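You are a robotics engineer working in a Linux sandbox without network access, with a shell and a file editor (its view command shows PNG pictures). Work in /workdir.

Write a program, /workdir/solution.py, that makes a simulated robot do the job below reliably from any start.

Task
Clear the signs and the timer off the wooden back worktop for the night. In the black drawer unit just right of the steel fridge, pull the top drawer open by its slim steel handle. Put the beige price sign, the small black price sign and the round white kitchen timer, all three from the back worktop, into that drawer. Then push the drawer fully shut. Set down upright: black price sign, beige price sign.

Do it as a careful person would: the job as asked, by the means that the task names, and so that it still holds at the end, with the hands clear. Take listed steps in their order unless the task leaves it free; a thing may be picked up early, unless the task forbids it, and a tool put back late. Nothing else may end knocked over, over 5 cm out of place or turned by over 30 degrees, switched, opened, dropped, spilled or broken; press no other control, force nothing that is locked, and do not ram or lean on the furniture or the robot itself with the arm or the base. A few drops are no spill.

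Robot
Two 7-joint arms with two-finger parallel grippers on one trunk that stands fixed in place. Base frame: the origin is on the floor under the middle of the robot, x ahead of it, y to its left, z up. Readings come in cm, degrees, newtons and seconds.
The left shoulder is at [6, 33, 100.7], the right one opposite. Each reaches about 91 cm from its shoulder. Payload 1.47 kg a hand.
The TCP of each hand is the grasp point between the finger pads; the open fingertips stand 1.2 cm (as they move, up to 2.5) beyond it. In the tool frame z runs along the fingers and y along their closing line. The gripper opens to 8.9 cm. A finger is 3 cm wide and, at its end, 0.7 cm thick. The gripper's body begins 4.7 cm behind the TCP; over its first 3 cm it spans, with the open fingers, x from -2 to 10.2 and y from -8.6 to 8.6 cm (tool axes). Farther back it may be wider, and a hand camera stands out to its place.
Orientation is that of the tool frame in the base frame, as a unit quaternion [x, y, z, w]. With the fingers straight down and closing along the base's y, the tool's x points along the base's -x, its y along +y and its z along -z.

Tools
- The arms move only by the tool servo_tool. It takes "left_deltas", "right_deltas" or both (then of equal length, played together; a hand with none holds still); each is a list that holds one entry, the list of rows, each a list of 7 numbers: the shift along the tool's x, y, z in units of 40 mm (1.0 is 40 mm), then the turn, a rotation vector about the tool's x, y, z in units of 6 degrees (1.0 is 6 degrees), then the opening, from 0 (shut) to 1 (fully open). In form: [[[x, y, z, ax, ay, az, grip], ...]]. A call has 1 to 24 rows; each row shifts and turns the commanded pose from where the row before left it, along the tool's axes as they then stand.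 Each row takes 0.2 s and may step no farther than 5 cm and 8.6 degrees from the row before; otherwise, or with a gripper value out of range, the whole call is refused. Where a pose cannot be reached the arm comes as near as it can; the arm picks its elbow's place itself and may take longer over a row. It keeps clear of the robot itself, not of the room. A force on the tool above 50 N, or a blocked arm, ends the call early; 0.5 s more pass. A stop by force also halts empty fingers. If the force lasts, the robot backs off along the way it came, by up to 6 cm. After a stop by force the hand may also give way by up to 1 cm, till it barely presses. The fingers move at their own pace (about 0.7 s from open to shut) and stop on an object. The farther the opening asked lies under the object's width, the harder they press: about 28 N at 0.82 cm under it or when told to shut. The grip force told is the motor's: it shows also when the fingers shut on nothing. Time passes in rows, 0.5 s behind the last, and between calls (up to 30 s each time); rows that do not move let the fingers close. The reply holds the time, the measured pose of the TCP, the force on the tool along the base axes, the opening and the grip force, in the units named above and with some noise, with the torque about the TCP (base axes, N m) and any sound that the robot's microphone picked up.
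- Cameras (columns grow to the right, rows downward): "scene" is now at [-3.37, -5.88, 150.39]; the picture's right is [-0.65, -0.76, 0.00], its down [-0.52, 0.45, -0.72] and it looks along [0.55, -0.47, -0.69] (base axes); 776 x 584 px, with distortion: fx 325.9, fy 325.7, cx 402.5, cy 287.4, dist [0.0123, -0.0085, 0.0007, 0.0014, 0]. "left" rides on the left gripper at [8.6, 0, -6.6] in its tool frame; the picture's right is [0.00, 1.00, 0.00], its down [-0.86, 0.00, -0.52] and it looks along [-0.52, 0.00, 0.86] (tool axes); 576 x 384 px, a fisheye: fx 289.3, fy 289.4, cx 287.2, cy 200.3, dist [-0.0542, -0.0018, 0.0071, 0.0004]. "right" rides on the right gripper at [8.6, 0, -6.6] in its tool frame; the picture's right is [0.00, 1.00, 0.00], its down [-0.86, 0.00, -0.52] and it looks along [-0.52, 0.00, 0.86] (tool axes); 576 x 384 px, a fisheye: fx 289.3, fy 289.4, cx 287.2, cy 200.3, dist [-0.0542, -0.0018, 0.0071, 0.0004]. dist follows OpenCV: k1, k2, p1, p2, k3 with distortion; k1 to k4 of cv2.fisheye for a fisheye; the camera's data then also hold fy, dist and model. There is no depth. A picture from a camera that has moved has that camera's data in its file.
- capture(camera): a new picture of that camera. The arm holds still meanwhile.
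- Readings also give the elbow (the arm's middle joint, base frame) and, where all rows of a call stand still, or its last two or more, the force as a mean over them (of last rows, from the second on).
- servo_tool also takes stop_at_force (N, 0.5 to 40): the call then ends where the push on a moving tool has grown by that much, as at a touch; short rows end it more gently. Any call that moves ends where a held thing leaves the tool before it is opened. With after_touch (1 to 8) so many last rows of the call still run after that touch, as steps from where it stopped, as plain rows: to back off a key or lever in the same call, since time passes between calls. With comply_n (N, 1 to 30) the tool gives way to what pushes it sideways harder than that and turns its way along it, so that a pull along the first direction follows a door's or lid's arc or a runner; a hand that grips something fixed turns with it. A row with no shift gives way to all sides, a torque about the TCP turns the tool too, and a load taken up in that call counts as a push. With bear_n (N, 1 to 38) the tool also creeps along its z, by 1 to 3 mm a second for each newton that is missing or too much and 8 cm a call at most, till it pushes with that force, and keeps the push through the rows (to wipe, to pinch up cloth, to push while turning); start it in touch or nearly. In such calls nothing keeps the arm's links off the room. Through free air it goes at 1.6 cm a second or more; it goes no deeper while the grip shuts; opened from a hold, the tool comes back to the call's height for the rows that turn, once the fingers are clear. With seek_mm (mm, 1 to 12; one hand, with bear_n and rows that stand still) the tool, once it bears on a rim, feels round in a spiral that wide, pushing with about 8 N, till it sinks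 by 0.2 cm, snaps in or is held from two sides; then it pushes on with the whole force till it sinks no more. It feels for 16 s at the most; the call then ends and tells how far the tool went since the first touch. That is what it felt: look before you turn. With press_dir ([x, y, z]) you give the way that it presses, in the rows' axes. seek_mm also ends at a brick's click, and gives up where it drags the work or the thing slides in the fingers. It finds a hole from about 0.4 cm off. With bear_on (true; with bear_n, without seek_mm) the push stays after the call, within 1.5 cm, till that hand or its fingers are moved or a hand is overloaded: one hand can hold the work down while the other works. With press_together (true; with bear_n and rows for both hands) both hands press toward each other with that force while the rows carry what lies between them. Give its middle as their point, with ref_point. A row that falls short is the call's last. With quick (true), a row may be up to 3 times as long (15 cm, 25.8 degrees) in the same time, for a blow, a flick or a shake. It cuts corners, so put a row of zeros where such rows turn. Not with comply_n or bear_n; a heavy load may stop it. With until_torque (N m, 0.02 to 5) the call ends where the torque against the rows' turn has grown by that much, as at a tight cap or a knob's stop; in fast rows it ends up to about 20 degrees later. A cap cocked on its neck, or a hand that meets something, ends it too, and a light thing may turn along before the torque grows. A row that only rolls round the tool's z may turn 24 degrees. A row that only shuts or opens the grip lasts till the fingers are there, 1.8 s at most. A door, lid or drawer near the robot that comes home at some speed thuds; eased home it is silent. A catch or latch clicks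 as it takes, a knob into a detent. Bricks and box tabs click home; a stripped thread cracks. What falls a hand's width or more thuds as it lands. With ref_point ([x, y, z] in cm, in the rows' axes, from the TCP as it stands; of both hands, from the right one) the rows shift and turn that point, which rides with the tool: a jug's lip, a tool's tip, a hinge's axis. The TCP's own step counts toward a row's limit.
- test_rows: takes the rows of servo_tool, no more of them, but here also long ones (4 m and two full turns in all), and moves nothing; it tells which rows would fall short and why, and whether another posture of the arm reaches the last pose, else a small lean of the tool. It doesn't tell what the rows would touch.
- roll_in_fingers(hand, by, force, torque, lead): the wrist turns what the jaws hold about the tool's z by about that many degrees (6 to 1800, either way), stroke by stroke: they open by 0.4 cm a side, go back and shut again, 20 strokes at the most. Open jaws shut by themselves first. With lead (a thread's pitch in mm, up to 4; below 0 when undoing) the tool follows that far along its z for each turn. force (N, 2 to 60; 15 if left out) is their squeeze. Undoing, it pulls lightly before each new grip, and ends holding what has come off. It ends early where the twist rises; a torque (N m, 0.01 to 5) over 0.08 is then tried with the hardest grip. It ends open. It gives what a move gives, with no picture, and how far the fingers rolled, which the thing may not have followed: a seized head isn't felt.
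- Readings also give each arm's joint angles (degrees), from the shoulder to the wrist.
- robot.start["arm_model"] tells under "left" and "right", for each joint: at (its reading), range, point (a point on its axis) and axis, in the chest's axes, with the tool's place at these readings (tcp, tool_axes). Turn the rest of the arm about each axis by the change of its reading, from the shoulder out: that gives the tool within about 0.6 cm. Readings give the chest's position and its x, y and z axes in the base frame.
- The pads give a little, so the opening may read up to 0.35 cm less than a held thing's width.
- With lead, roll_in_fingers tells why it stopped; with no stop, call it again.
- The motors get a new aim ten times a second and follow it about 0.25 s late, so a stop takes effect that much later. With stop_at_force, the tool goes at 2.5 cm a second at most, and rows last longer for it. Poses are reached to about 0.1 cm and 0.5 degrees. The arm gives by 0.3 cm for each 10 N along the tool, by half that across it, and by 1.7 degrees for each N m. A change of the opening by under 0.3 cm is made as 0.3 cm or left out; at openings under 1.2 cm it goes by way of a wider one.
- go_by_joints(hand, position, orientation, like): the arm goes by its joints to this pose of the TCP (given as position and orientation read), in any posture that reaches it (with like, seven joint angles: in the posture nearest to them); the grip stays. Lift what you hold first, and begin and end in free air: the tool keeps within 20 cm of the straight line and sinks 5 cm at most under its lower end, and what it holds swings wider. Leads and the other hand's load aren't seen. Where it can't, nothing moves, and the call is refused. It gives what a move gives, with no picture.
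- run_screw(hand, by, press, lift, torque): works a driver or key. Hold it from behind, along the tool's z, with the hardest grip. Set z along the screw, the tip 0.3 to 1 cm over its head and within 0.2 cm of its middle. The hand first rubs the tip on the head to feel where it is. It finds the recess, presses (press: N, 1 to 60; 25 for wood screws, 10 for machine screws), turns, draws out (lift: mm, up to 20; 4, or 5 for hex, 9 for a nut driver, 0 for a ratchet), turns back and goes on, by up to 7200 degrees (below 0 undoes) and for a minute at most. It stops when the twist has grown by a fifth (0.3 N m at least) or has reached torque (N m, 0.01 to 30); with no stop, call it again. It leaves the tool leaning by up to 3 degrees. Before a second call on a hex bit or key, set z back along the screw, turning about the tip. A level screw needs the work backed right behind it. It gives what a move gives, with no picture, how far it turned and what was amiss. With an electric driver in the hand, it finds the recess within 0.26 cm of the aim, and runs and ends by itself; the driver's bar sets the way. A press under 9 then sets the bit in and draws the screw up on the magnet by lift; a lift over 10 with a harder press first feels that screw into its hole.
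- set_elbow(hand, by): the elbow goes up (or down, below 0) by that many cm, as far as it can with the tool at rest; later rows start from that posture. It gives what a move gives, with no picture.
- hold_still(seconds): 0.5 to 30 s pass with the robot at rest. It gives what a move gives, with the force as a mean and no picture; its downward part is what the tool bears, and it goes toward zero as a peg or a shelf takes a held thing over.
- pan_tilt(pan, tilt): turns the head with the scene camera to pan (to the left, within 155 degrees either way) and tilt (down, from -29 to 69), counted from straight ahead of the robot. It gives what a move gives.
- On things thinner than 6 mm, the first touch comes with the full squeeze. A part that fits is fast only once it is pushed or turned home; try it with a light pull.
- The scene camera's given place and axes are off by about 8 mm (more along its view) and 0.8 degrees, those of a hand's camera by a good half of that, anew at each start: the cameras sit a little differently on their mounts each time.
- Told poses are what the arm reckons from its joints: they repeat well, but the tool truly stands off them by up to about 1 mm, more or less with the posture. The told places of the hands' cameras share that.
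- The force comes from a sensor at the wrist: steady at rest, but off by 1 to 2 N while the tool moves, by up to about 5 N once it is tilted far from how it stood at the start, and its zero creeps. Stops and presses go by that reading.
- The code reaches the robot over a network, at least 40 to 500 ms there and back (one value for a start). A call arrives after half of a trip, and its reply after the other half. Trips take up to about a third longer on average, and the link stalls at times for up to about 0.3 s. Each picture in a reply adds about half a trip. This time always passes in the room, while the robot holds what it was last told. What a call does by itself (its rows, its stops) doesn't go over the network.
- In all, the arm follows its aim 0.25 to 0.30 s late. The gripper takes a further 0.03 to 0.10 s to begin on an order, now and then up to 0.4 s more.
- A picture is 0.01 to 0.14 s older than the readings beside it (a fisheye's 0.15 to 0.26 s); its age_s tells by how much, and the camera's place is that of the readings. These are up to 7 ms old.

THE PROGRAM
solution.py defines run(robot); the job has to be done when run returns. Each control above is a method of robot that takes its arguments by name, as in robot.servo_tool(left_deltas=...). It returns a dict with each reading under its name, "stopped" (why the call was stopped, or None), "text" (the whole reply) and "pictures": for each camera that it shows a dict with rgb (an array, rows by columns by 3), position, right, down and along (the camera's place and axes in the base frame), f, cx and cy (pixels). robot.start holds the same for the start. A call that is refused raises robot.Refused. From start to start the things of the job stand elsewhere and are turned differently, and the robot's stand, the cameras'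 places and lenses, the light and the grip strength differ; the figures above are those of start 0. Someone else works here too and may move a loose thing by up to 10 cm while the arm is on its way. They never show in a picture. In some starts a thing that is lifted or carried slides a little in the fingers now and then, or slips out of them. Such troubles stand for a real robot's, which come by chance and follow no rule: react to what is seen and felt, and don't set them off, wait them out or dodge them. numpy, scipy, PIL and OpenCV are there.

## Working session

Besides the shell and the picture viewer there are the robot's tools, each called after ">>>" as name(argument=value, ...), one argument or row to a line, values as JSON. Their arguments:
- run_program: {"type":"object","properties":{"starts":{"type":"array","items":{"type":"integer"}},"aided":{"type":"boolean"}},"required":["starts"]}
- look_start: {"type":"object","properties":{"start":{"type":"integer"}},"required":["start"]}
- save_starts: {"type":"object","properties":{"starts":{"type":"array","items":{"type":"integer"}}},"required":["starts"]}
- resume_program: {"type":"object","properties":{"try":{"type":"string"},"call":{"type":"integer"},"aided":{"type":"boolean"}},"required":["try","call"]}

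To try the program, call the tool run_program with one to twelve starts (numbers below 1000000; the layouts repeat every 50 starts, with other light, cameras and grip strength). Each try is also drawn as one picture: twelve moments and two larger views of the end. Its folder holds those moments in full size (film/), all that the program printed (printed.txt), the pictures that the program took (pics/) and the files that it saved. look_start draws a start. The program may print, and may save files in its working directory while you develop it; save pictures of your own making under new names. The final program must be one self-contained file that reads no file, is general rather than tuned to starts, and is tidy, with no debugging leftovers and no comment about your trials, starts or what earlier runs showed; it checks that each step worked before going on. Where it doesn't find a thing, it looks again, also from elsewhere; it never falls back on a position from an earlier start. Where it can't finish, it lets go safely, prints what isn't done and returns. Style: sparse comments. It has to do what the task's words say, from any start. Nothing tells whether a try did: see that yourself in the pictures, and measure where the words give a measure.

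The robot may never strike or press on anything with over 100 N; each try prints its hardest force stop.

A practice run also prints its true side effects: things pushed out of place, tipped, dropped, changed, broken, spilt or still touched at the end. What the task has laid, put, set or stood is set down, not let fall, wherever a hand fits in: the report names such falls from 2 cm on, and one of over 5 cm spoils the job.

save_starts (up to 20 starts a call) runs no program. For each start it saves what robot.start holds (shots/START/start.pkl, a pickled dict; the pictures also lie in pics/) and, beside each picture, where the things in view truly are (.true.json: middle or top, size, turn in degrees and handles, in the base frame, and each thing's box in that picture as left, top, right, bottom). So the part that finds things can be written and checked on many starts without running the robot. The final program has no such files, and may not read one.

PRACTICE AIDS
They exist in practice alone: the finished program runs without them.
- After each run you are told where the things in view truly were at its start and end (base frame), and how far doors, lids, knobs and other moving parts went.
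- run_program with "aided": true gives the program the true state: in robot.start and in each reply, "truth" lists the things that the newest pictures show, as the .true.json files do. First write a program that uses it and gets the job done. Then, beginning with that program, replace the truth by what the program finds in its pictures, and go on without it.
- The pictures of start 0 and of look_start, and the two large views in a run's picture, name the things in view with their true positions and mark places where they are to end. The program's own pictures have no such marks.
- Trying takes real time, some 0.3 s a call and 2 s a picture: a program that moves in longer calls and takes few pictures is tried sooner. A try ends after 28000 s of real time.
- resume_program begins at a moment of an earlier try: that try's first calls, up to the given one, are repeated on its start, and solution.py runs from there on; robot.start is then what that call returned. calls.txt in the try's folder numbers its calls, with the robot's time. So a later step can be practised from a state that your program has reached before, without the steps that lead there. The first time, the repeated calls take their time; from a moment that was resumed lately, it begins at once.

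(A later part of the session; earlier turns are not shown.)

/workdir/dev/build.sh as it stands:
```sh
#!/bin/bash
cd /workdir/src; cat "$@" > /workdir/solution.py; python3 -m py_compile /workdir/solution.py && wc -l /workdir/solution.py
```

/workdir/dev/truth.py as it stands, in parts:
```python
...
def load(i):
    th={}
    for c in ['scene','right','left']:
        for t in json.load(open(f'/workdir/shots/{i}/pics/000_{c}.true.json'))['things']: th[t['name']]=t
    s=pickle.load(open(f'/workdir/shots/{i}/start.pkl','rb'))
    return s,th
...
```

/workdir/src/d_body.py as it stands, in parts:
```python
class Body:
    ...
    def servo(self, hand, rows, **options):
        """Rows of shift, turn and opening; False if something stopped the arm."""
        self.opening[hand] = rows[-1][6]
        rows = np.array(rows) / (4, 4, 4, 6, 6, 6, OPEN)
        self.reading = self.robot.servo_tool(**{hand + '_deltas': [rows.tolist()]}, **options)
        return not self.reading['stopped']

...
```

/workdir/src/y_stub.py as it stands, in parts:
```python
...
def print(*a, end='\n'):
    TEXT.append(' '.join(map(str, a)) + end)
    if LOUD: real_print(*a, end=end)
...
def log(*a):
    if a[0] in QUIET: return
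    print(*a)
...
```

>>> run_program(
  starts=[53,56,57,58,59,60,61,62,64,72,73,78],
  aided=true,
)

```text
start 53: the program crashed; ended at 95 s after 48 calls; force stops 0; side effects: none; picture: runs/019_start53/film.png
truly, at the start (base frame, cm): top right back counter drawer middle [78.6, 14.0, 78.8], slid to 3.0 (shut 0.0, open 47.5); kitchen timer middle [81.9, -7.9, 92.7], turned -150.0 degrees; price sign middle [73.3, -3.9, 93.9], turned 81.0 degrees; beige price sign middle [63.2, -4.3, 95.0], turned 145.0 degrees; oven door middle [60.1, -41.0, 122.9], turned to 0.0 degrees (shut 0.0, open 88.0)
truly, at the end (base frame, cm): top right back counter drawer middle [53.0, 14.0, 78.8], slid to 28.59 (shut 0.0, open 47.5); kitchen timer middle [81.9, -7.9, 92.7], turned -150.0 degrees; price sign middle [73.3, -3.9, 93.9], turned 81.0 degrees; beige price sign middle [63.2, -4.3, 95.0], turned 145.0 degrees; mug middle [72.0, 19.8, 95.7], turned -70.0 degrees; dial middle [81.9, -7.9, 95.8], turned to 0.0 degrees (shut 0.0, open 355.0); milk jug middle [70.0, 31.9, 96.0], turned -90.0 degrees
truly, parts that move: top right back counter drawer slides from 0 (shut) to 475 (open) mm: 30 at the start, 30 to 287.4 on the way, 285.9 at the end; oven door turns from 0 (shut) to 88 (open) degrees: 0 at the start, 0 to 0 on the way, 0 at the end; oven time dial turns from 0 (shut) to 180 (open) degrees: 0 at the start, 0 to 0 on the way, 0 at the end; right espresso machine steam knob turns from 0 (shut) to 90 (open) degrees: 0 at the start, 0 to 0 on the way, 0 at the end; dial turns from 0 (shut) to 355 (open) degrees: 0 at the start, 0 to 0 on the way, 0 at the end; coffee grinder speed dial turns from 0 (shut) to 120 (open) degrees: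 0 at the start, 0 to 0 on the way, 0 at the end; oven power switch turns from -9 (shut) to 9 (open) degrees: 9 at the start, 9 to 9 on the way, 9 at the end; second right back counter drawer slides from 0 (shut) to 475 (open) mm: 0 at the start, 0 to 0 on the way, 0 at the end
ok []
Traceback (most recent call last):
  File "solution.py", line 1188, in run
    job.run()
    ~~~~~~~^^
  File "solution.py", line 1094, in run
    self.put_away(name)
    ~~~~~~~~~~~~~^^^^^^
  File "solution.py", line 1048, in put_away
    self.look_at(name)
    ~~~~~~~~~~~~^^^^^^
  File "solution.py", line 1176, in look_at
    if hand: self.note('look ' + name, hand)
             ~~~~~~~~~^^^^^^^^^^^^^^^^^^^^^^
  File "solution.py", line 1131, in note
    self.tell(label)
    ~~~~~~~~~^^^^^^^
  File "solution.py", line 1142, in tell
    print('  ', label, 't', self.body.reading['time_s'], c, 'in hand', apply(inverse(self.body.tool(h)), [c])[0], 'yaw', t['yaw'], 'tilt', t['tilt'], t['foot_top_z'], '' if n in [x['name'] for x in r['truth']] else '(old)')
                                                                                                                                                                                                      ^
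NameError: name 'r' is not defined

start 56: the program crashed; ended at 81 s after 47 calls; force stops 0; side effects: none; picture: runs/019_start56/film.png
truly, at the start (base frame, cm): top right back counter drawer middle [83.6, 19.0, 78.8], slid to 3.0 (shut 0.0, open 47.5); kitchen timer middle [65.0, 2.9, 92.7], turned -12.0 degrees; price sign middle [82.1, 3.7, 93.9], turned -5.0 degrees; beige price sign middle [80.2, -5.7, 95.0], turned 71.0 degrees; oven door middle [65.1, -36.0, 122.9], turned to 0.0 degrees (shut 0.0, open 88.0); dial middle [65.0, 2.9, 95.8], turned to 0.0 degrees (shut 0.0, open 355.0)
truly, at the end (base frame, cm): kitchen timer middle [65.0, 2.9, 92.7], turned -12.0 degrees; price sign middle [82.1, 3.7, 93.9], turned -5.0 degrees; beige price sign middle [80.2, -5.7, 95.0], turned 71.0 degrees; dial middle [65.0, 2.9, 95.8], turned to 0.0 degrees (shut 0.0, open 355.0); bag of sugar middle [107.0, 7.0, 97.9], turned -90.0 degrees; mug middle [77.0, 36.6, 95.7], turned -70.0 degrees; oven door middle [65.1, -36.0, 122.9], turned to 0.0 degrees (shut 0.0, open 88.0)
truly, parts that move: top right back counter drawer slides from 0 (shut) to 475 (open) mm: 30 at the start, 30 to 287.3 on the way, 287.3 at the end; oven door turns from 0 (shut) to 88 (open) degrees: 0 at the start, 0 to 0 on the way, 0 at the end; dial turns from 0 (shut) to 355 (open) degrees: 0 at the start, 0 to 0 on the way, 0 at the end; oven time dial turns from 0 (shut) to 180 (open) degrees: 0 at the start, 0 to 0 on the way, 0 at the end; right espresso machine steam knob turns from 0 (shut) to 90 (open) degrees: 0 at the start, 0 to 0 on the way, 0 at the end; coffee grinder speed dial turns from 0 (shut) to 120 (open) degrees: 0 at the start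, 0 to 0 on the way, 0 at the end; second right back counter drawer slides from 0 (shut) to 475 (open) mm: 0 at the start, 0 to 0 on the way, 0 at the end; third right back counter drawer slides from 0 (shut) to 475 (open) mm: 0 at the start, 0 to 0 on the way, 0 at the end
ok []
Traceback (most recent call last):
  File "solution.py", line 1188, in run
    job.run()
    ~~~~~~~^^
  File "solution.py", line 1094, in run
    self.put_away(name)
    ~~~~~~~~~~~~~^^^^^^
  File "solution.py", line 1048, in put_away
    self.look_at(name)
    ~~~~~~~~~~~~^^^^^^
  File "solution.py", line 1176, in look_at
    if hand: self.note('look ' + name, hand)
             ~~~~~~~~~^^^^^^^^^^^^^^^^^^^^^^
  File "solution.py", line 1131, in note
    self.tell(label)
    ~~~~~~~~~^^^^^^^
  File "solution.py", line 1142, in tell
    print('  ', label, 't', self.body.reading['time_s'], c, 'in hand', apply(inverse(self.body.tool(h)), [c])[0], 'yaw', t['yaw'], 'tilt', t['tilt'], t['foot_top_z'], '' if n in [x['name'] for x in r['truth']] else '(old)')
                                                                                                                                                                                                      ^
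NameError: name 'r' is not defined

start 57: the program crashed; ended at 88 s after 46 calls; force stops 0; side effects: none; picture: runs/019_start57/film.png
truly, at the start (base frame, cm): top right back counter drawer middle [73.5, -1.0, 78.8], slid to 3.0 (shut 0.0, open 47.5); kitchen timer middle [74.7, -35.5, 92.7], turned 1.0 degrees; price sign middle [83.2, -11.7, 93.9], turned -51.0 degrees; beige price sign middle [57.2, -24.0, 95.0], turned -165.0 degrees; oven door middle [55.1, -56.0, 122.9], turned to 0.0 degrees (shut 0.0, open 88.0); mug middle [67.0, 8.7, 95.7], turned -70.0 degrees; milk jug middle [65.0, 20.7, 96.0], turned -90.0 degrees; right espresso machine steam knob middle [60.6, 45.5, 129.2], turned to 0.0 degrees (shut 0.0, open 90.0)
truly, at the end (base frame, cm): top right back counter drawer middle [47.8, -1.0, 78.8], slid to 28.7 (shut 0.0, open 47.5); kitchen timer middle [74.7, -35.5, 92.7], turned 1.0 degrees; price sign middle [83.2, -11.7, 93.9], turned -51.0 degrees; beige price sign middle [57.2, -24.0, 95.0], turned -165.0 degrees; mug middle [67.0, 8.7, 95.7], turned -70.0 degrees; dial middle [74.7, -35.5, 95.8], turned to 0.0 degrees (shut 0.0, open 355.0)
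truly, parts that move: top right back counter drawer slides from 0 (shut) to 475 (open) mm: 30 at the start, 29.9 to 287 on the way, 287 at the end; oven door turns from 0 (shut) to 88 (open) degrees: 0 at the start, 0 to 0 on the way, 0 at the end; right espresso machine steam knob turns from 0 (shut) to 90 (open) degrees: 0 at the start, 0 to 0 on the way, 0 at the end; coffee grinder speed dial turns from 0 (shut) to 120 (open) degrees: 0 at the start, 0 to 0 on the way, 0 at the end; dial turns from 0 (shut) to 355 (open) degrees: 0 at the start, 0 to 0 on the way, 0 at the end; second right back counter drawer slides from 0 (shut) to 475 (open) mm: 0 at the start, 0 to 0 on the way, 0 at the end; third right back counter drawer slides from 0 (shut) to 475 (open) mm: 0 at the start, 0 to 0 on the way, 0 at the end
ok []
Traceback (most recent call last):
  File "solution.py", line 1188, in run
    job.run()
    ~~~~~~~^^
  File "solution.py", line 1094, in run
    self.put_away(name)
    ~~~~~~~~~~~~~^^^^^^
  File "solution.py", line 1048, in put_away
    self.look_at(name)
    ~~~~~~~~~~~~^^^^^^
  File "solution.py", line 1176, in look_at
    if hand: self.note('look ' + name, hand)
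             ~~~~~~~~~^^^^^^^^^^^^^^^^^^^^^^
  File "solution.py", line 1131, in note
    self.tell(label)
    ~~~~~~~~~^^^^^^^
  File "solution.py", line 1142, in tell
    print('  ', label, 't', self.body.reading['time_s'], c, 'in hand', apply(inverse(self.body.tool(h)), [c])[0], 'yaw', t['yaw'], 'tilt', t['tilt'], t['foot_top_z'], '' if n in [x['name'] for x in r['truth']] else '(old)')
                                                                                                                                                                                                      ^
NameError: name 'r' is not defined

start 58: the program crashed; ended at 106 s after 50 calls; force stops 0; side effects: none; picture: runs/019_start58/film.png
truly, at the start (base frame, cm): top right back counter drawer middle [73.5, 9.0, 78.8], slid to 3.0 (shut 0.0, open 47.5); kitchen timer middle [88.9, -13.8, 92.7], turned -67.0 degrees; price sign middle [65.0, -13.7, 93.9], turned 109.0 degrees; beige price sign middle [82.0, 1.2, 95.0], turned 49.0 degrees; oven door middle [55.1, -46.0, 122.9], turned to 0.0 degrees (shut 0.0, open 88.0); mug middle [72.5, 23.0, 95.7], turned -70.0 degrees
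truly, at the end (base frame, cm): kitchen timer middle [88.9, -13.8, 92.7], turned -67.0 degrees; price sign middle [65.0, -13.7, 93.9], turned 109.0 degrees; beige price sign middle [82.0, 1.2, 95.0], turned 49.0 degrees; mug middle [72.5, 23.0, 95.7], turned -70.0 degrees; dial middle [88.9, -13.8, 95.8], turned to 0.0 degrees (shut 0.0, open 355.0); bag of sugar middle [97.0, -3.0, 97.9], turned -90.0 degrees; milk jug middle [70.6, 35.0, 96.0], turned -90.0 degrees; dish cloth middle [95.2, 19.8, 91.1], its own corners [[83.0, 32.3, 91.3], [82.5, 8.5, 91.1], [106.6, 7.8, 91.1], [107.1, 31.7, 91.1]], 100% lying open; milk carton middle [90.0, 37.0, 102.6], turned -90.0 degrees; speckled stoneware pot middle [105.0, 2.2, 132.7], turned -90.0 degrees
truly, parts that move: top right back counter drawer slides from 0 (shut) to 475 (open) mm: 30 at the start, 30 to 287.4 on the way, 287.4 at the end; oven door turns from 0 (shut) to 88 (open) degrees: 0 at the start, 0 to 0 on the way, 0 at the end; right espresso machine steam knob turns from 0 (shut) to 90 (open) degrees: 0 at the start, 0 to 0 on the way, 0 at the end; oven time dial turns from 0 (shut) to 180 (open) degrees: 0 at the start, 0 to 0 on the way, 0 at the end; right espresso machine brew knob turns from 0 (shut) to 60 (open) degrees: 0 at the start, 0 to 0 on the way, 0 at the end; coffee grinder speed dial turns from 0 (shut) to 120 (open) degrees: 0 at the start, 0 to 0 on the way, 0 at the end; dial turns from 0 (shut) to 355 (open) degrees: 0 at the start, 0 to 0 on the way, 0 at the end; second right back counter drawer slides from 0 (shut) to 475 (open) mm: 0 at the start, 0 to 0 on the way, 0 at the end
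ok []
Traceback (most recent call last):
  File "solution.py", line 1188, in run
    job.run()
    ~~~~~~~^^
  File "solution.py", line 1094, in run
    self.put_away(name)
    ~~~~~~~~~~~~~^^^^^^
  File "solution.py", line 1048, in put_away
    self.look_at(name)
    ~~~~~~~~~~~~^^^^^^
  File "solution.py", line 1176, in look_at
    if hand: self.note('look ' + name, hand)
             ~~~~~~~~~^^^^^^^^^^^^^^^^^^^^^^
  File "solution.py", line 1131, in note
    self.tell(label)
    ~~~~~~~~~^^^^^^^
  File "solution.py", line 1142, in tell
    print('  ', label, 't', self.body.reading['time_s'], c, 'in hand', apply(inverse(self.body.tool(h)), [c])[0], 'yaw', t['yaw'], 'tilt', t['tilt'], t['foot_top_z'], '' if n in [x['name'] for x in r['truth']] else '(old)')
                                                                                                                                                                                                      ^
NameError: name 'r' is not defined

start 59: the program crashed; ended at 77 s after 47 calls; force stops 0; side effects: none; picture: runs/019_start59/film.png
truly, at the start (base frame, cm): top right back counter drawer middle [69.0, -49.2, 78.8], slid to 3.0 (shut 0.0, open 47.5); kitchen timer middle [57.1, -57.0, 92.7], turned -76.0 degrees; price sign middle [89.2, -38.9, 93.9], turned -139.0 degrees; beige price sign middle [71.3, -47.9, 95.0], turned -61.0 degrees; dial middle [57.1, -57.0, 95.8], turned to 0.0 degrees (shut 0.0, open 355.0); oven door middle [17.0, -75.0, 122.9], turned to 0.0 degrees (shut 0.0, open 88.0)
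truly, at the end (base frame, cm): top right back counter drawer middle [51.8, -32.0, 78.8], slid to 27.33 (shut 0.0, open 47.5); kitchen timer middle [57.1, -57.0, 92.7], turned -76.0 degrees; price sign middle [89.2, -38.9, 93.9], turned -139.0 degrees; beige price sign middle [71.3, -47.9, 95.0], turned -61.0 degrees; dial middle [57.1, -57.0, 95.8], turned to 0.0 degrees (shut 0.0, open 355.0); mug middle [82.3, -26.6, 95.7], turned -115.0 degrees; milk jug middle [89.3, -16.8, 96.0], turned -135.0 degrees; oven stop key middle [25.4, -66.8, 153.0], slid to -0.0 (shut 0.0, open 0.2); dish cloth middle [91.9, -56.8, 91.1], its own corners [[92.1, -39.3, 91.3], [74.9, -55.9, 91.1], [91.5, -73.4, 91.1], [108.8, -56.8, 91.1]], 100% lying open; milk carton middle [100.4, -41.0, 102.6], turned -135.0 degrees; lid middle [100.4, -41.0, 114.1], turned -135.0 degrees; oven time dial middle [24.6, -66.0, 147.5], turned to 0.0 degrees (shut 0.0, open 180.0); bag of sugar middle [77.1, -74.2, 97.9], turned -135.0 degrees
truly, parts that move: top right back counter drawer slides from 0 (shut) to 475 (open) mm: 30 at the start, 30 to 273.3 on the way, 273.3 at the end; dial turns from 0 (shut) to 355 (open) degrees: 0 at the start, 0 to 0 on the way, 0 at the end; oven door turns from 0 (shut) to 88 (open) degrees: 0 at the start, 0 to 0 on the way, 0 at the end; oven time dial turns from 0 (shut) to 180 (open) degrees: 0 at the start, 0 to 0 on the way, 0 at the end; right espresso machine steam knob turns from 0 (shut) to 90 (open) degrees: 0 at the start, 0 to 0 on the way, 0 at the end; right espresso machine brew knob turns from 0 (shut) to 60 (open) degrees: 0 at the start, 0 to 0 on the way, 0 at the end; coffee grinder speed dial turns from 0 (shut) to 120 (open) degrees: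 0 at the start, 0 to 0 on the way, 0 at the end; second right back counter drawer slides from 0 (shut) to 475 (open) mm: 0 at the start, 0 to 0 on the way, 0 at the end
ok []
Traceback (most recent call last):
  File "solution.py", line 1188, in run
    job.run()
    ~~~~~~~^^
  File "solution.py", line 1094, in run
    self.put_away(name)
    ~~~~~~~~~~~~~^^^^^^
  File "solution.py", line 1048, in put_away
    self.look_at(name)
    ~~~~~~~~~~~~^^^^^^
  File "solution.py", line 1176, in look_at
    if hand: self.note('look ' + name, hand)
             ~~~~~~~~~^^^^^^^^^^^^^^^^^^^^^^
  File "solution.py", line 1131, in note
    self.tell(label)
    ~~~~~~~~~^^^^^^^
  File "solution.py", line 1142, in tell
    print('  ', label, 't', self.body.reading['time_s'], c, 'in hand', apply(inverse(self.body.tool(h)), [c])[0], 'yaw', t['yaw'], 'tilt', t['tilt'], t['foot_top_z'], '' if n in [x['name'] for x in r['truth']] else '(old)')
                                                                                                                                                                                                      ^
NameError: name 'r' is not defined

start 60: the program crashed; ended at 107 s after 54 calls; force stops 0; side effects: none; picture: runs/019_start60/film.png
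truly, at the start (base frame, cm): top right back counter drawer middle [78.6, 14.0, 78.8], slid to 3.0 (shut 0.0, open 47.5); kitchen timer middle [75.5, -8.7, 92.7], turned -89.0 degrees; price sign middle [85.6, -0.1, 93.9], turned -149.0 degrees; beige price sign middle [61.4, -0.1, 95.0], turned -132.0 degrees; oven door middle [60.1, -41.0, 122.9], turned to 0.0 degrees (shut 0.0, open 88.0)
truly, at the end (base frame, cm): top right back counter drawer middle [53.9, 14.0, 78.8], slid to 27.69 (shut 0.0, open 47.5); kitchen timer middle [75.5, -8.7, 92.7], turned -89.0 degrees; price sign middle [85.6, -0.1, 93.9], turned -149.0 degrees; beige price sign middle [61.4, -0.1, 95.0], turned -132.0 degrees; mug middle [72.0, 19.4, 95.7], turned -70.0 degrees; dial middle [75.5, -8.7, 95.8], turned to 0.0 degrees (shut 0.0, open 355.0); milk jug middle [70.0, 31.5, 96.0], turned -90.0 degrees
truly, parts that move: top right back counter drawer slides from 0 (shut) to 475 (open) mm: 30 at the start, 30 to 287.1 on the way, 276.9 at the end; oven door turns from 0 (shut) to 88 (open) degrees: 0 at the start, 0 to 0 on the way, 0 at the end; right espresso machine steam knob turns from 0 (shut) to 90 (open) degrees: 0 at the start, 0 to 0 on the way, 0 at the end; dial turns from 0 (shut) to 355 (open) degrees: 0 at the start, 0 to 0 on the way, 0 at the end; coffee grinder speed dial turns from 0 (shut) to 120 (open) degrees: 0 at the start, 0 to 0 on the way, 0 at the end; oven power switch turns from -9 (shut) to 9 (open) degrees: 9 at the start, 9 to 9 on the way, 9 at the end; second right back counter drawer slides from 0 (shut) to 475 (open) mm: 0 at the start, 0 to 0 on the way, 0 at the end; third right back counter drawer slides from 0 (shut) to 475 (open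) mm: 0 at the start, 0 to 0 on the way, 0 at the end
ok []
Traceback (most recent call last):
  File "solution.py", line 1188, in run
    job.run()
    ~~~~~~~^^
  File "solution.py", line 1094, in run
    self.put_away(name)
    ~~~~~~~~~~~~~^^^^^^
  File "solution.py", line 1048, in put_away
    self.look_at(name)
    ~~~~~~~~~~~~^^^^^^
  File "solution.py", line 1176, in look_at
    if hand: self.note('look ' + name, hand)
             ~~~~~~~~~^^^^^^^^^^^^^^^^^^^^^^
  File "solution.py", line 1131, in note
    self.tell(label)
    ~~~~~~~~~^^^^^^^
  File "solution.py", line 1142, in tell
    print('  ', label, 't', self.body.reading['time_s'], c, 'in hand', apply(inverse(self.body.tool(h)), [c])[0], 'yaw', t['yaw'], 'tilt', t['tilt'], t['foot_top_z'], '' if n in [x['name'] for x in r['truth']] else '(old)')
                                                                                                                                                                                                      ^
NameError: name 'r' is not defined

start 61: the program crashed; ended at 103 s after 53 calls; force stops 0; side effects: none; picture: runs/019_start61/film.png
truly, at the start (base frame, cm): top right back counter drawer middle [78.6, 14.0, 78.8], slid to 3.0 (shut 0.0, open 47.5); kitchen timer middle [66.1, -15.1, 92.7], turned 137.0 degrees; price sign middle [74.3, 19.1, 93.9], turned 175.0 degrees; beige price sign middle [82.4, -1.5, 95.0], turned 116.0 degrees; dial middle [66.1, -15.1, 95.8], turned to 0.0 degrees (shut 0.0, open 355.0); oven door middle [60.1, -41.0, 122.9], turned to 0.0 degrees (shut 0.0, open 88.0)
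truly, at the end (base frame, cm): top right back counter drawer middle [62.4, 14.0, 78.8], slid to 19.11 (shut 0.0, open 47.5); kitchen timer middle [66.1, -15.1, 92.7], turned 137.0 degrees; price sign middle [74.3, 19.1, 93.9], turned 175.0 degrees; beige price sign middle [82.4, -1.5, 95.0], turned 116.0 degrees; dial middle [66.1, -15.1, 95.8], turned to 0.0 degrees (shut 0.0, open 355.0); bag of sugar middle [102.0, 2.0, 97.9], turned -90.0 degrees; mug middle [72.0, 33.5, 95.7], turned -70.0 degrees; dish cloth middle [100.2, 24.8, 91.1], its own corners [[88.0, 37.3, 91.3], [87.5, 13.5, 91.1], [111.6, 12.8, 91.1], [112.1, 36.7, 91.1]], 100% lying open; milk carton middle [95.0, 42.0, 102.6], turned -90.0 degrees
truly, parts that move: top right back counter drawer slides from 0 (shut) to 475 (open) mm: 30 at the start, 30 to 286.6 on the way, 191.1 at the end; dial turns from 0 (shut) to 355 (open) degrees: 0 at the start, 0 to 0 on the way, 0 at the end; oven door turns from 0 (shut) to 88 (open) degrees: 0 at the start, 0 to 0 on the way, 0 at the end; oven time dial turns from 0 (shut) to 180 (open) degrees: 0 at the start, 0 to 0 on the way, 0 at the end; right espresso machine steam knob turns from 0 (shut) to 90 (open) degrees: 0 at the start, 0 to 0 on the way, 0 at the end; coffee grinder speed dial turns from 0 (shut) to 120 (open) degrees: 0 at the start, 0 to 0 on the way, 0 at the end; oven power switch turns from -9 (shut) to 9 (open) degrees: 9 at the start, 9 to 9 on the way, 9 at the end; second right back counter drawer slides from 0 (shut) to 475 (open) mm: 0 at the start, 0 to 0 on the way, 0 at the end
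ok []
Traceback (most recent call last):
  File "solution.py", line 1188, in run
    job.run()
    ~~~~~~~^^
  File "solution.py", line 1094, in run
    self.put_away(name)
    ~~~~~~~~~~~~~^^^^^^
  File "solution.py", line 1048, in put_away
    self.look_at(name)
    ~~~~~~~~~~~~^^^^^^
  File "solution.py", line 1176, in look_at
    if hand: self.note('look ' + name, hand)
             ~~~~~~~~~^^^^^^^^^^^^^^^^^^^^^^
  File "solution.py", line 1131, in note
    self.tell(label)
    ~~~~~~~~~^^^^^^^
  File "solution.py", line 1142, in tell
    print('  ', label, 't', self.body.reading['time_s'], c, 'in hand', apply(inverse(self.body.tool(h)), [c])[0], 'yaw', t['yaw'], 'tilt', t['tilt'], t['foot_top_z'], '' if n in [x['name'] for x in r['truth']] else '(old)')
                                                                                                                                                                                                      ^
NameError: name 'r' is not defined

start 62: the program crashed; ended at 119 s after 56 calls; force stops 0; side effects: none; picture: runs/019_start62/film.png
truly, at the start (base frame, cm): top right back counter drawer middle [78.5, 9.0, 78.8], slid to 3.0 (shut 0.0, open 47.5); kitchen timer middle [74.8, -13.9, 92.7], turned -35.0 degrees; price sign middle [74.6, 17.0, 93.9], turned -106.0 degrees; beige price sign middle [74.7, -2.0, 95.0], turned -147.0 degrees; oven door middle [60.1, -46.0, 122.9], turned to 0.0 degrees (shut 0.0, open 88.0); mug middle [72.0, 29.2, 95.7], turned -70.0 degrees
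truly, at the end (base frame, cm): top right back counter drawer middle [52.7, 9.0, 78.8], slid to 28.87 (shut 0.0, open 47.5); kitchen timer middle [74.8, -13.9, 92.7], turned -35.0 degrees; price sign middle [74.6, 17.0, 93.9], turned -106.0 degrees; beige price sign middle [74.7, -2.0, 95.0], turned -147.0 degrees; dial middle [74.8, -13.9, 95.8], turned to 0.0 degrees (shut 0.0, open 355.0); mug middle [72.0, 29.2, 95.7], turned -70.0 degrees; milk jug middle [70.0, 41.3, 96.0], turned -90.0 degrees; bag of sugar middle [102.0, -3.0, 97.9], turned -90.0 degrees; dish cloth middle [100.2, 19.8, 91.1], its own corners [[88.0, 32.3, 91.3], [87.5, 8.5, 91.1], [111.6, 7.8, 91.1], [112.1, 31.7, 91.1]], 100% lying open; milk carton middle [95.0, 37.0, 102.6], turned -90.0 degrees
truly, parts that move: top right back counter drawer slides from 0 (shut) to 475 (open) mm: 30 at the start, 30 to 288.7 on the way, 288.7 at the end; oven door turns from 0 (shut) to 88 (open) degrees: 0 at the start, 0 to 0 on the way, 0 at the end; oven time dial turns from 0 (shut) to 180 (open) degrees: 0 at the start, 0 to 0 on the way, 0 at the end; dial turns from 0 (shut) to 355 (open) degrees: 0 at the start, 0 to 0 on the way, 0 at the end; right espresso machine steam knob turns from 0 (shut) to 90 (open) degrees: 0 at the start, 0 to 0 on the way, 0 at the end; coffee grinder speed dial turns from 0 (shut) to 120 (open) degrees: 0 at the start, 0 to 0 on the way, 0 at the end; right espresso machine brew knob turns from 0 (shut) to 60 (open) degrees: 0 at the start, 0 to 0 on the way, 0 at the end; second right back counter drawer slides from 0 (shut) to 475 (open) mm: 0 at the start, 0 to 0 on the way, 0 at the end
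ok []
Traceback (most recent call last):
  File "solution.py", line 1188, in run
    job.run()
    ~~~~~~~^^
  File "solution.py", line 1094, in run
    self.put_away(name)
    ~~~~~~~~~~~~~^^^^^^
  File "solution.py", line 1048, in put_away
    self.look_at(name)
    ~~~~~~~~~~~~^^^^^^
  File "solution.py", line 1176, in look_at
    if hand: self.note('look ' + name, hand)
             ~~~~~~~~~^^^^^^^^^^^^^^^^^^^^^^
  File "solution.py", line 1131, in note
    self.tell(label)
    ~~~~~~~~~^^^^^^^
  File "solution.py", line 1142, in tell
    print('  ', label, 't', self.body.reading['time_s'], c, 'in hand', apply(inverse(self.body.tool(h)), [c])[0], 'yaw', t['yaw'], 'tilt', t['tilt'], t['foot_top_z'], '' if n in [x['name'] for x in r['truth']] else '(old)')
                                                                                                                                                                                                      ^
NameError: name 'r' is not defined

start 64: the program crashed; ended at 118 s after 59 calls; force stops 0; side effects: none; picture: runs/019_start64/film.png
truly, at the start (base frame, cm): top right back counter drawer middle [78.5, 9.0, 78.8], slid to 3.0 (shut 0.0, open 47.5); kitchen timer middle [72.9, -4.8, 92.7], turned -176.0 degrees; price sign middle [68.2, 15.9, 93.9], turned -126.0 degrees; beige price sign middle [75.4, 16.8, 95.0], turned 93.0 degrees; dial middle [72.9, -4.8, 95.8], turned to 0.0 degrees (shut 0.0, open 355.0); oven door middle [60.1, -46.0, 122.9], turned to 0.0 degrees (shut 0.0, open 88.0)
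truly, at the end (base frame, cm): top right back counter drawer middle [53.0, 9.0, 78.8], slid to 28.52 (shut 0.0, open 47.5); kitchen timer middle [72.9, -4.8, 92.7], turned -176.0 degrees; price sign middle [68.2, 15.9, 93.9], turned -126.0 degrees; beige price sign middle [75.4, 16.8, 95.0], turned 93.0 degrees; mug middle [72.0, 32.9, 95.7], turned -70.0 degrees; dial middle [72.9, -4.8, 95.8], turned to 0.0 degrees (shut 0.0, open 355.0); milk jug middle [70.0, 44.9, 96.0], turned -90.0 degrees; milk carton middle [95.0, 37.0, 102.6], turned -90.0 degrees; dish cloth middle [100.2, 19.8, 91.1], its own corners [[88.0, 32.3, 91.3], [87.5, 8.5, 91.1], [111.6, 7.8, 91.1], [112.1, 31.7, 91.1]], 100% lying open; right espresso machine steam knob middle [65.6, 55.5, 129.2], turned to 0.0 degrees (shut 0.0, open 90.0); bag of sugar middle [102.0, -3.0, 97.9], turned -90.0 degrees
truly, parts that move: top right back counter drawer slides from 0 (shut) to 475 (open) mm: 30 at the start, 29.9 to 285.2 on the way, 285.2 at the end; dial turns from 0 (shut) to 355 (open) degrees: 0 at the start, 0 to 0 on the way, 0 at the end; oven door turns from 0 (shut) to 88 (open) degrees: 0 at the start, 0 to 0 on the way, 0 at the end; right espresso machine steam knob turns from 0 (shut) to 90 (open) degrees: 0 at the start, 0 to 0 on the way, 0 at the end; coffee grinder speed dial turns from 0 (shut) to 120 (open) degrees: 0 at the start, 0 to 0 on the way, 0 at the end; right espresso machine brew knob turns from 0 (shut) to 60 (open) degrees: 0 at the start, 0 to 0 on the way, 0 at the end; second right back counter drawer slides from 0 (shut) to 475 (open) mm: 0 at the start, 0 to 0 on the way, 0 at the end; third right back counter drawer slides from 0 (shut) to 475 (open) mm: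 0 at the start, 0 to 0 on the way, 0 at the end
ok []
Traceback (most recent call last):
  File "solution.py", line 1188, in run
    job.run()
    ~~~~~~~^^
  File "solution.py", line 1094, in run
    self.put_away(name)
    ~~~~~~~~~~~~~^^^^^^
  File "solution.py", line 1048, in put_away
    self.look_at(name)
    ~~~~~~~~~~~~^^^^^^
  File "solution.py", line 1176, in look_at
    if hand: self.note('look ' + name, hand)
             ~~~~~~~~~^^^^^^^^^^^^^^^^^^^^^^
  File "solution.py", line 1131, in note
    self.tell(label)
    ~~~~~~~~~^^^^^^^
  File "solution.py", line 1142, in tell
    print('  ', label, 't', self.body.reading['time_s'], c, 'in hand', apply(inverse(self.body.tool(h)), [c])[0], 'yaw', t['yaw'], 'tilt', t['tilt'], t['foot_top_z'], '' if n in [x['name'] for x in r['truth']] else '(old)')
                                                                                                                                                                                                      ^
NameError: name 'r' is not defined

start 72: the program crashed; ended at 100 s after 45 calls; force stops 0; side effects: none; picture: runs/019_start72/film.png
truly, at the start (base frame, cm): top right back counter drawer middle [65.4, -38.6, 78.8], slid to 3.0 (shut 0.0, open 47.5); kitchen timer middle [63.9, -49.4, 92.7], turned -59.0 degrees; price sign middle [58.6, -21.5, 93.9], turned -126.0 degrees; beige price sign middle [43.1, -48.4, 95.0], turned -144.0 degrees; oven door middle [13.5, -64.4, 122.9], turned to 0.0 degrees (shut 0.0, open 88.0)
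truly, at the end (base frame, cm): top right back counter drawer middle [51.3, -24.5, 78.8], slid to 22.94 (shut 0.0, open 47.5); kitchen timer middle [63.9, -49.4, 92.7], turned -59.0 degrees; price sign middle [58.6, -21.5, 93.9], turned -126.0 degrees; beige price sign middle [43.1, -48.4, 95.0], turned -144.0 degrees; dial middle [63.9, -49.4, 95.8], turned to 0.0 degrees (shut 0.0, open 355.0); mug middle [72.8, -22.0, 95.7], turned -115.0 degrees; bag of sugar middle [73.5, -63.6, 97.9], turned -135.0 degrees
truly, parts that move: top right back counter drawer slides from 0 (shut) to 475 (open) mm: 30 at the start, 30 to 229.4 on the way, 229.4 at the end; oven door turns from 0 (shut) to 88 (open) degrees: 0 at the start, 0 to 0 on the way, 0 at the end; oven time dial turns from 0 (shut) to 180 (open) degrees: 0 at the start, 0 to 0 on the way, 0 at the end; right espresso machine steam knob turns from 0 (shut) to 90 (open) degrees: 0 at the start, 0 to 0 on the way, 0 at the end; dial turns from 0 (shut) to 355 (open) degrees: 0 at the start, 0 to 0 on the way, 0 at the end; coffee grinder speed dial turns from 0 (shut) to 120 (open) degrees: 0 at the start, 0 to 0 on the way, 0 at the end; second right back counter drawer slides from 0 (shut) to 475 (open) mm: 0 at the start, 0 to 0 on the way, 0 at the end; third right back counter drawer slides from 0 (shut) to 475 (open) mm: 0 at the start, 0 to 0 on the way, 0 at the end
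ok []
Traceback (most recent call last):
  File "solution.py", line 1188, in run
    job.run()
    ~~~~~~~^^
  File "solution.py", line 1094, in run
    self.put_away(name)
    ~~~~~~~~~~~~~^^^^^^
  File "solution.py", line 1048, in put_away
    self.look_at(name)
    ~~~~~~~~~~~~^^^^^^
  File "solution.py", line 1176, in look_at
    if hand: self.note('look ' + name, hand)
             ~~~~~~~~~^^^^^^^^^^^^^^^^^^^^^^
  File "solution.py", line 1131, in note
    self.tell(label)
    ~~~~~~~~~^^^^^^^
  File "solution.py", line 1142, in tell
    print('  ', label, 't', self.body.reading['time_s'], c, 'in hand', apply(inverse(self.body.tool(h)), [c])[0], 'yaw', t['yaw'], 'tilt', t['tilt'], t['foot_top_z'], '' if n in [x['name'] for x in r['truth']] else '(old)')
                                                                                                                                                                                                      ^
NameError: name 'r' is not defined

start 73: the program crashed; ended at 99 s after 51 calls; force stops 0; side effects: none; picture: runs/019_start73/film.png
truly, at the start (base frame, cm): top right back counter drawer middle [63.5, -1.0, 78.8], slid to 3.0 (shut 0.0, open 47.5); kitchen timer middle [67.7, -35.1, 92.7], turned -162.0 degrees; price sign middle [44.2, 3.0, 93.9], turned 59.0 degrees; beige price sign middle [52.4, -35.5, 95.0], turned -165.0 degrees; mug middle [57.0, 7.4, 95.7], turned -70.0 degrees; milk jug middle [55.0, 19.4, 96.0], turned -90.0 degrees; oven door middle [45.1, -56.0, 122.9], turned to 0.0 degrees (shut 0.0, open 88.0); lid middle [80.0, 27.0, 114.1], turned -90.0 degrees; dial middle [67.7, -35.1, 95.8], turned to 0.0 degrees (shut 0.0, open 355.0)
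truly, at the end (base frame, cm): top right back counter drawer middle [40.3, -1.0, 78.8], slid to 26.27 (shut 0.0, open 47.5); kitchen timer middle [67.7, -35.1, 92.7], turned -162.0 degrees; beige price sign middle [52.4, -35.5, 95.0], turned -165.0 degrees; dial middle [67.7, -35.1, 95.8], turned to 0.0 degrees (shut 0.0, open 355.0); oven door middle [45.1, -56.0, 122.9], turned to 0.0 degrees (shut 0.0, open 88.0); bag of sugar middle [87.0, -13.0, 97.9], turned -90.0 degrees
truly, parts that move: top right back counter drawer slides from 0 (shut) to 475 (open) mm: 30 at the start, 29.9 to 262.7 on the way, 262.7 at the end; oven door turns from 0 (shut) to 88 (open) degrees: 0 at the start, 0 to 0 on the way, 0 at the end; dial turns from 0 (shut) to 355 (open) degrees: 0 at the start, 0 to 0 on the way, 0 at the end; right espresso machine steam knob turns from 0 (shut) to 90 (open) degrees: 0 at the start, 0 to 0 on the way, 0 at the end; coffee grinder speed dial turns from 0 (shut) to 120 (open) degrees: 0 at the start, 0 to 0 on the way, 0 at the end; second right back counter drawer slides from 0 (shut) to 475 (open) mm: 0 at the start, 0 to 0 on the way, 0 at the end; third right back counter drawer slides from 0 (shut) to 475 (open) mm: 0 at the start, 0 to 0 on the way, 0 at the end; oven power switch turns from -9 (shut) to 9 (open) degrees: 9 at the start, 9 to 9 on the way, 9 at the end
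ok []
Traceback (most recent call last):
  File "solution.py", line 1188, in run
    job.run()
    ~~~~~~~^^
  File "solution.py", line 1094, in run
    self.put_away(name)
    ~~~~~~~~~~~~~^^^^^^
  File "solution.py", line 1048, in put_away
    self.look_at(name)
    ~~~~~~~~~~~~^^^^^^
  File "solution.py", line 1176, in look_at
    if hand: self.note('look ' + name, hand)
             ~~~~~~~~~^^^^^^^^^^^^^^^^^^^^^^
  File "solution.py", line 1131, in note
    self.tell(label)
    ~~~~~~~~~^^^^^^^
  File "solution.py", line 1142, in tell
    print('  ', label, 't', self.body.reading['time_s'], c, 'in hand', apply(inverse(self.body.tool(h)), [c])[0], 'yaw', t['yaw'], 'tilt', t['tilt'], t['foot_top_z'], '' if n in [x['name'] for x in r['truth']] else '(old)')
                                                                                                                                                                                                      ^
NameError: name 'r' is not defined

start 78: the program crashed; ended at 91 s after 54 calls; force stops 0; side effects: none; picture: runs/019_start78/film.png
truly, at the start (base frame, cm): top right back counter drawer middle [65.5, -45.6, 78.8], slid to 3.0 (shut 0.0, open 47.5); kitchen timer middle [43.0, -45.7, 92.7], turned -39.0 degrees; price sign middle [41.6, -57.1, 93.9], turned 4.0 degrees; beige price sign middle [53.2, -70.4, 95.0], turned 92.0 degrees; dial middle [43.0, -45.7, 95.8], turned to 0.0 degrees (shut 0.0, open 355.0); oven door middle [13.5, -71.5, 122.9], turned to 0.0 degrees (shut 0.0, open 88.0); mug middle [63.5, -38.3, 95.7], turned -115.0 degrees
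truly, at the end (base frame, cm): top right back counter drawer middle [51.7, -31.9, 78.8], slid to 22.44 (shut 0.0, open 47.5); kitchen timer middle [43.0, -45.7, 92.7], turned -39.0 degrees; price sign middle [41.6, -57.1, 93.9], turned 4.0 degrees; beige price sign middle [53.2, -70.4, 95.0], turned 92.0 degrees; dial middle [43.0, -45.7, 95.8], turned to 0.0 degrees (shut 0.0, open 355.0); bag of sugar middle [73.6, -70.7, 97.9], turned -135.0 degrees; mug middle [63.5, -38.3, 95.7], turned -115.0 degrees; dish cloth middle [88.4, -53.3, 91.1], its own corners [[88.6, -35.8, 91.3], [71.4, -52.3, 91.1], [88.0, -69.9, 91.1], [105.2, -53.3, 91.1]], 100% lying open; milk jug middle [70.6, -28.4, 96.0], turned -135.0 degrees
truly, parts that move: top right back counter drawer slides from 0 (shut) to 475 (open) mm: 30 at the start, 29.9 to 224.4 on the way, 224.4 at the end; dial turns from 0 (shut) to 355 (open) degrees: 0 at the start, 0 to 0 on the way, 0 at the end; oven door turns from 0 (shut) to 88 (open) degrees: 0 at the start, 0 to 0 on the way, 0 at the end; oven stop key slides from 0 (shut) to 2 (open) mm: -0 at the start, -0 to -0 on the way, -0 at the end; oven time dial turns from 0 (shut) to 180 (open) degrees: 0 at the start, 0 to 0 on the way, 0 at the end; right espresso machine steam knob turns from 0 (shut) to 90 (open) degrees: 0 at the start, 0 to 0 on the way, 0 at the end; right espresso machine brew knob turns from 0 (shut) to 60 (open) degrees: 0 at the start, 0 to 0 on the way, 0 at the end; second right back counter drawer slides from 0 (shut) to 475 (open) mm: 0 at the start, 0 to 0 on the way, 0 at the end
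ok []
Traceback (most recent call last):
  File "solution.py", line 1188, in run
    job.run()
    ~~~~~~~^^
  File "solution.py", line 1094, in run
    self.put_away(name)
    ~~~~~~~~~~~~~^^^^^^
  File "solution.py", line 1048, in put_away
    self.look_at(name)
    ~~~~~~~~~~~~^^^^^^
  File "solution.py", line 1176, in look_at
    if hand: self.note('look ' + name, hand)
             ~~~~~~~~~^^^^^^^^^^^^^^^^^^^^^^
  File "solution.py", line 1131, in note
    self.tell(label)
    ~~~~~~~~~^^^^^^^
  File "solution.py", line 1142, in tell
    print('  ', label, 't', self.body.reading['time_s'], c, 'in hand', apply(inverse(self.body.tool(h)), [c])[0], 'yaw', t['yaw'], 'tilt', t['tilt'], t['foot_top_z'], '' if n in [x['name'] for x in r['truth']] else '(old)')
                                                                                                                                                                                                      ^
NameError: name 'r' is not defined
```

```bash
cd /workdir; sed -i "s/, '' if n in \[x\['name'\] for x in r\['truth'\]\] else '(old)')/)/" src/y_stub.py; python3 -c "import pyflakes" 2>&1; cat > dev/lint.py <<'E'
"""Report names that are used but never bound, and top-level names never used."""
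import symtable,builtins,sys,ast
src=open(sys.argv[1] if len(sys.argv)>1 else '/workdir/solution.py').read(); top=symtable.symtable(src,'s','exec')
known={s.get_name() for s in top.get_symbols() if s.is_assigned() or s.is_imported() or s.is_namespace()}|set(dir(builtins))
def walk(t):
    for s in t.get_symbols():
        if s.is_global() and s.is_referenced() and s.get_name() not in known: print('UNDEFINED',s.get_name(),'in',t.get_name())
    for c in t.get_children(): walk(c)
walk(top)
E
echo 'python3 /workdir/dev/lint.py' >> dev/build.sh; dev/build.sh a_geom.py b_plan.py d_body.py e_job.py y_stub.py
for s in 60 61; do cat runs/019_start$s/notes.txt; tail -n +30 runs/019_start$s/calls.txt | paste -sd' ' | sed 's/go_by_joints/J/g; s/servo_tool/S/g; s/ s / /g'; done; python3 - <<'E'
import pickle,numpy as np
from scipy.spatial.transform import Rotation as R
np.set_printoptions(precision=1,suppress=True,linewidth=200)
for s in (60,61):
  L=pickle.load(open(f'/workdir/runs/019_start{s}/log.pkl','rb'))
  for e in L[-4:]:
    r=e['reading']; h=e['cam']; d=[t['now'] for t in e['truth'] if t['name']=='top right back counter drawer']
    if h!='scene': print(s,e['label'],h,r['time_s'],(e['mount']@np.append(r[h+'_position'],1))[:3],R.from_quat(r[h+'_orientation']).as_matrix().T[[0,2]].ravel(),r[h+'_joint angles'],d)
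E
```

```text
Traceback (most recent call last):
  File "<string>", line 1, in <module>
    import pyflakes
ModuleNotFoundError: No module named 'pyflakes'
1194 /workdir/solution.py
stroke [4.5 7.5 0.2] 1.15
drawer felt 28.7 true 28.71
30 51.9 J 31 55.5 J 32 58.5 J 33 60.8 J 34 60.9 capture 35 64.4 J 36 68.1 J 37 70.1 S 38 72.0 J 39 73.4 J 40 74.8 J 41 75.6 S 42 75.7 capture 43 79.2 S 44 80.5 S 45 85.7 S 46 87.3 S 47 88.5 S 48 88.6 capture 49 99.5 J 50 101.4 J 51 103.8 J 52 103.8 capture 53 104.0 capture 54 106.7 pan_tilt
stroke [ 4.1 -2.  -0.3] 1.16
drawer felt 28.68 true 28.66
30 55.3 J 31 58.9 J 32 61.2 J 33 64.3 J 34 64.5 capture 35 67.3 J 36 70.9 J 37 73.1 S 38 74.9 J 39 76.4 J 40 77.9 J 41 78.8 S 42 78.9 capture 43 82.5 S 44 84.6 S 45 89.9 S 46 92.3 S 47 93.6 S 48 93.8 capture 49 96.9 J 50 99.3 J 51 99.5 capture 52 99.7 capture 53 102.5 pan_tilt
60 handle right 75.6 [-8.2 -3.9 85.7] [ 0.   1.   0.   0.7  0.  -0.7] [75.1, 25.6, -25.4, 115.0, -64.1, 27.6, 19.6] [3.0]
60 let go right 88.5 [-34.1  -4.2  85.7] [-0.   1.  -0.   0.7  0.  -0.7] [99.3, 9.5, -14.3, 132.9, -59.1, 51.9, 39.0] [28.71]
60 look beige sign right 103.8 [ -6.5  -6.2 105.2] [ 0.5 -0.3  0.8  0.7 -0.5 -0.6] [61.8, 24.6, -1.3, 83.4, -52.5, 83.4, 107.6] [27.69]
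61 handle right 78.8 [-8.2 -3.9 85.6] [-0.   1.   0.   0.7  0.  -0.7] [75.1, 25.6, -25.4, 115.1, -64.1, 27.4, 19.6] [3.0]
61 let go right 93.6 [-34.1  -4.   85.7] [ 0.   1.  -0.   0.7 -0.  -0.7] [99.3, 9.9, -14.0, 132.3, -58.6, 52.3, 39.1] [28.66]
61 look beige sign right 99.3 [ 16.2 -10.8 105.2] [ 0.6 -0.2  0.8  0.8 -0.3 -0.6] [46.9, 40.8, -14.6, 64.1, -44.1, 52.7, 78.6] [19.11]
```

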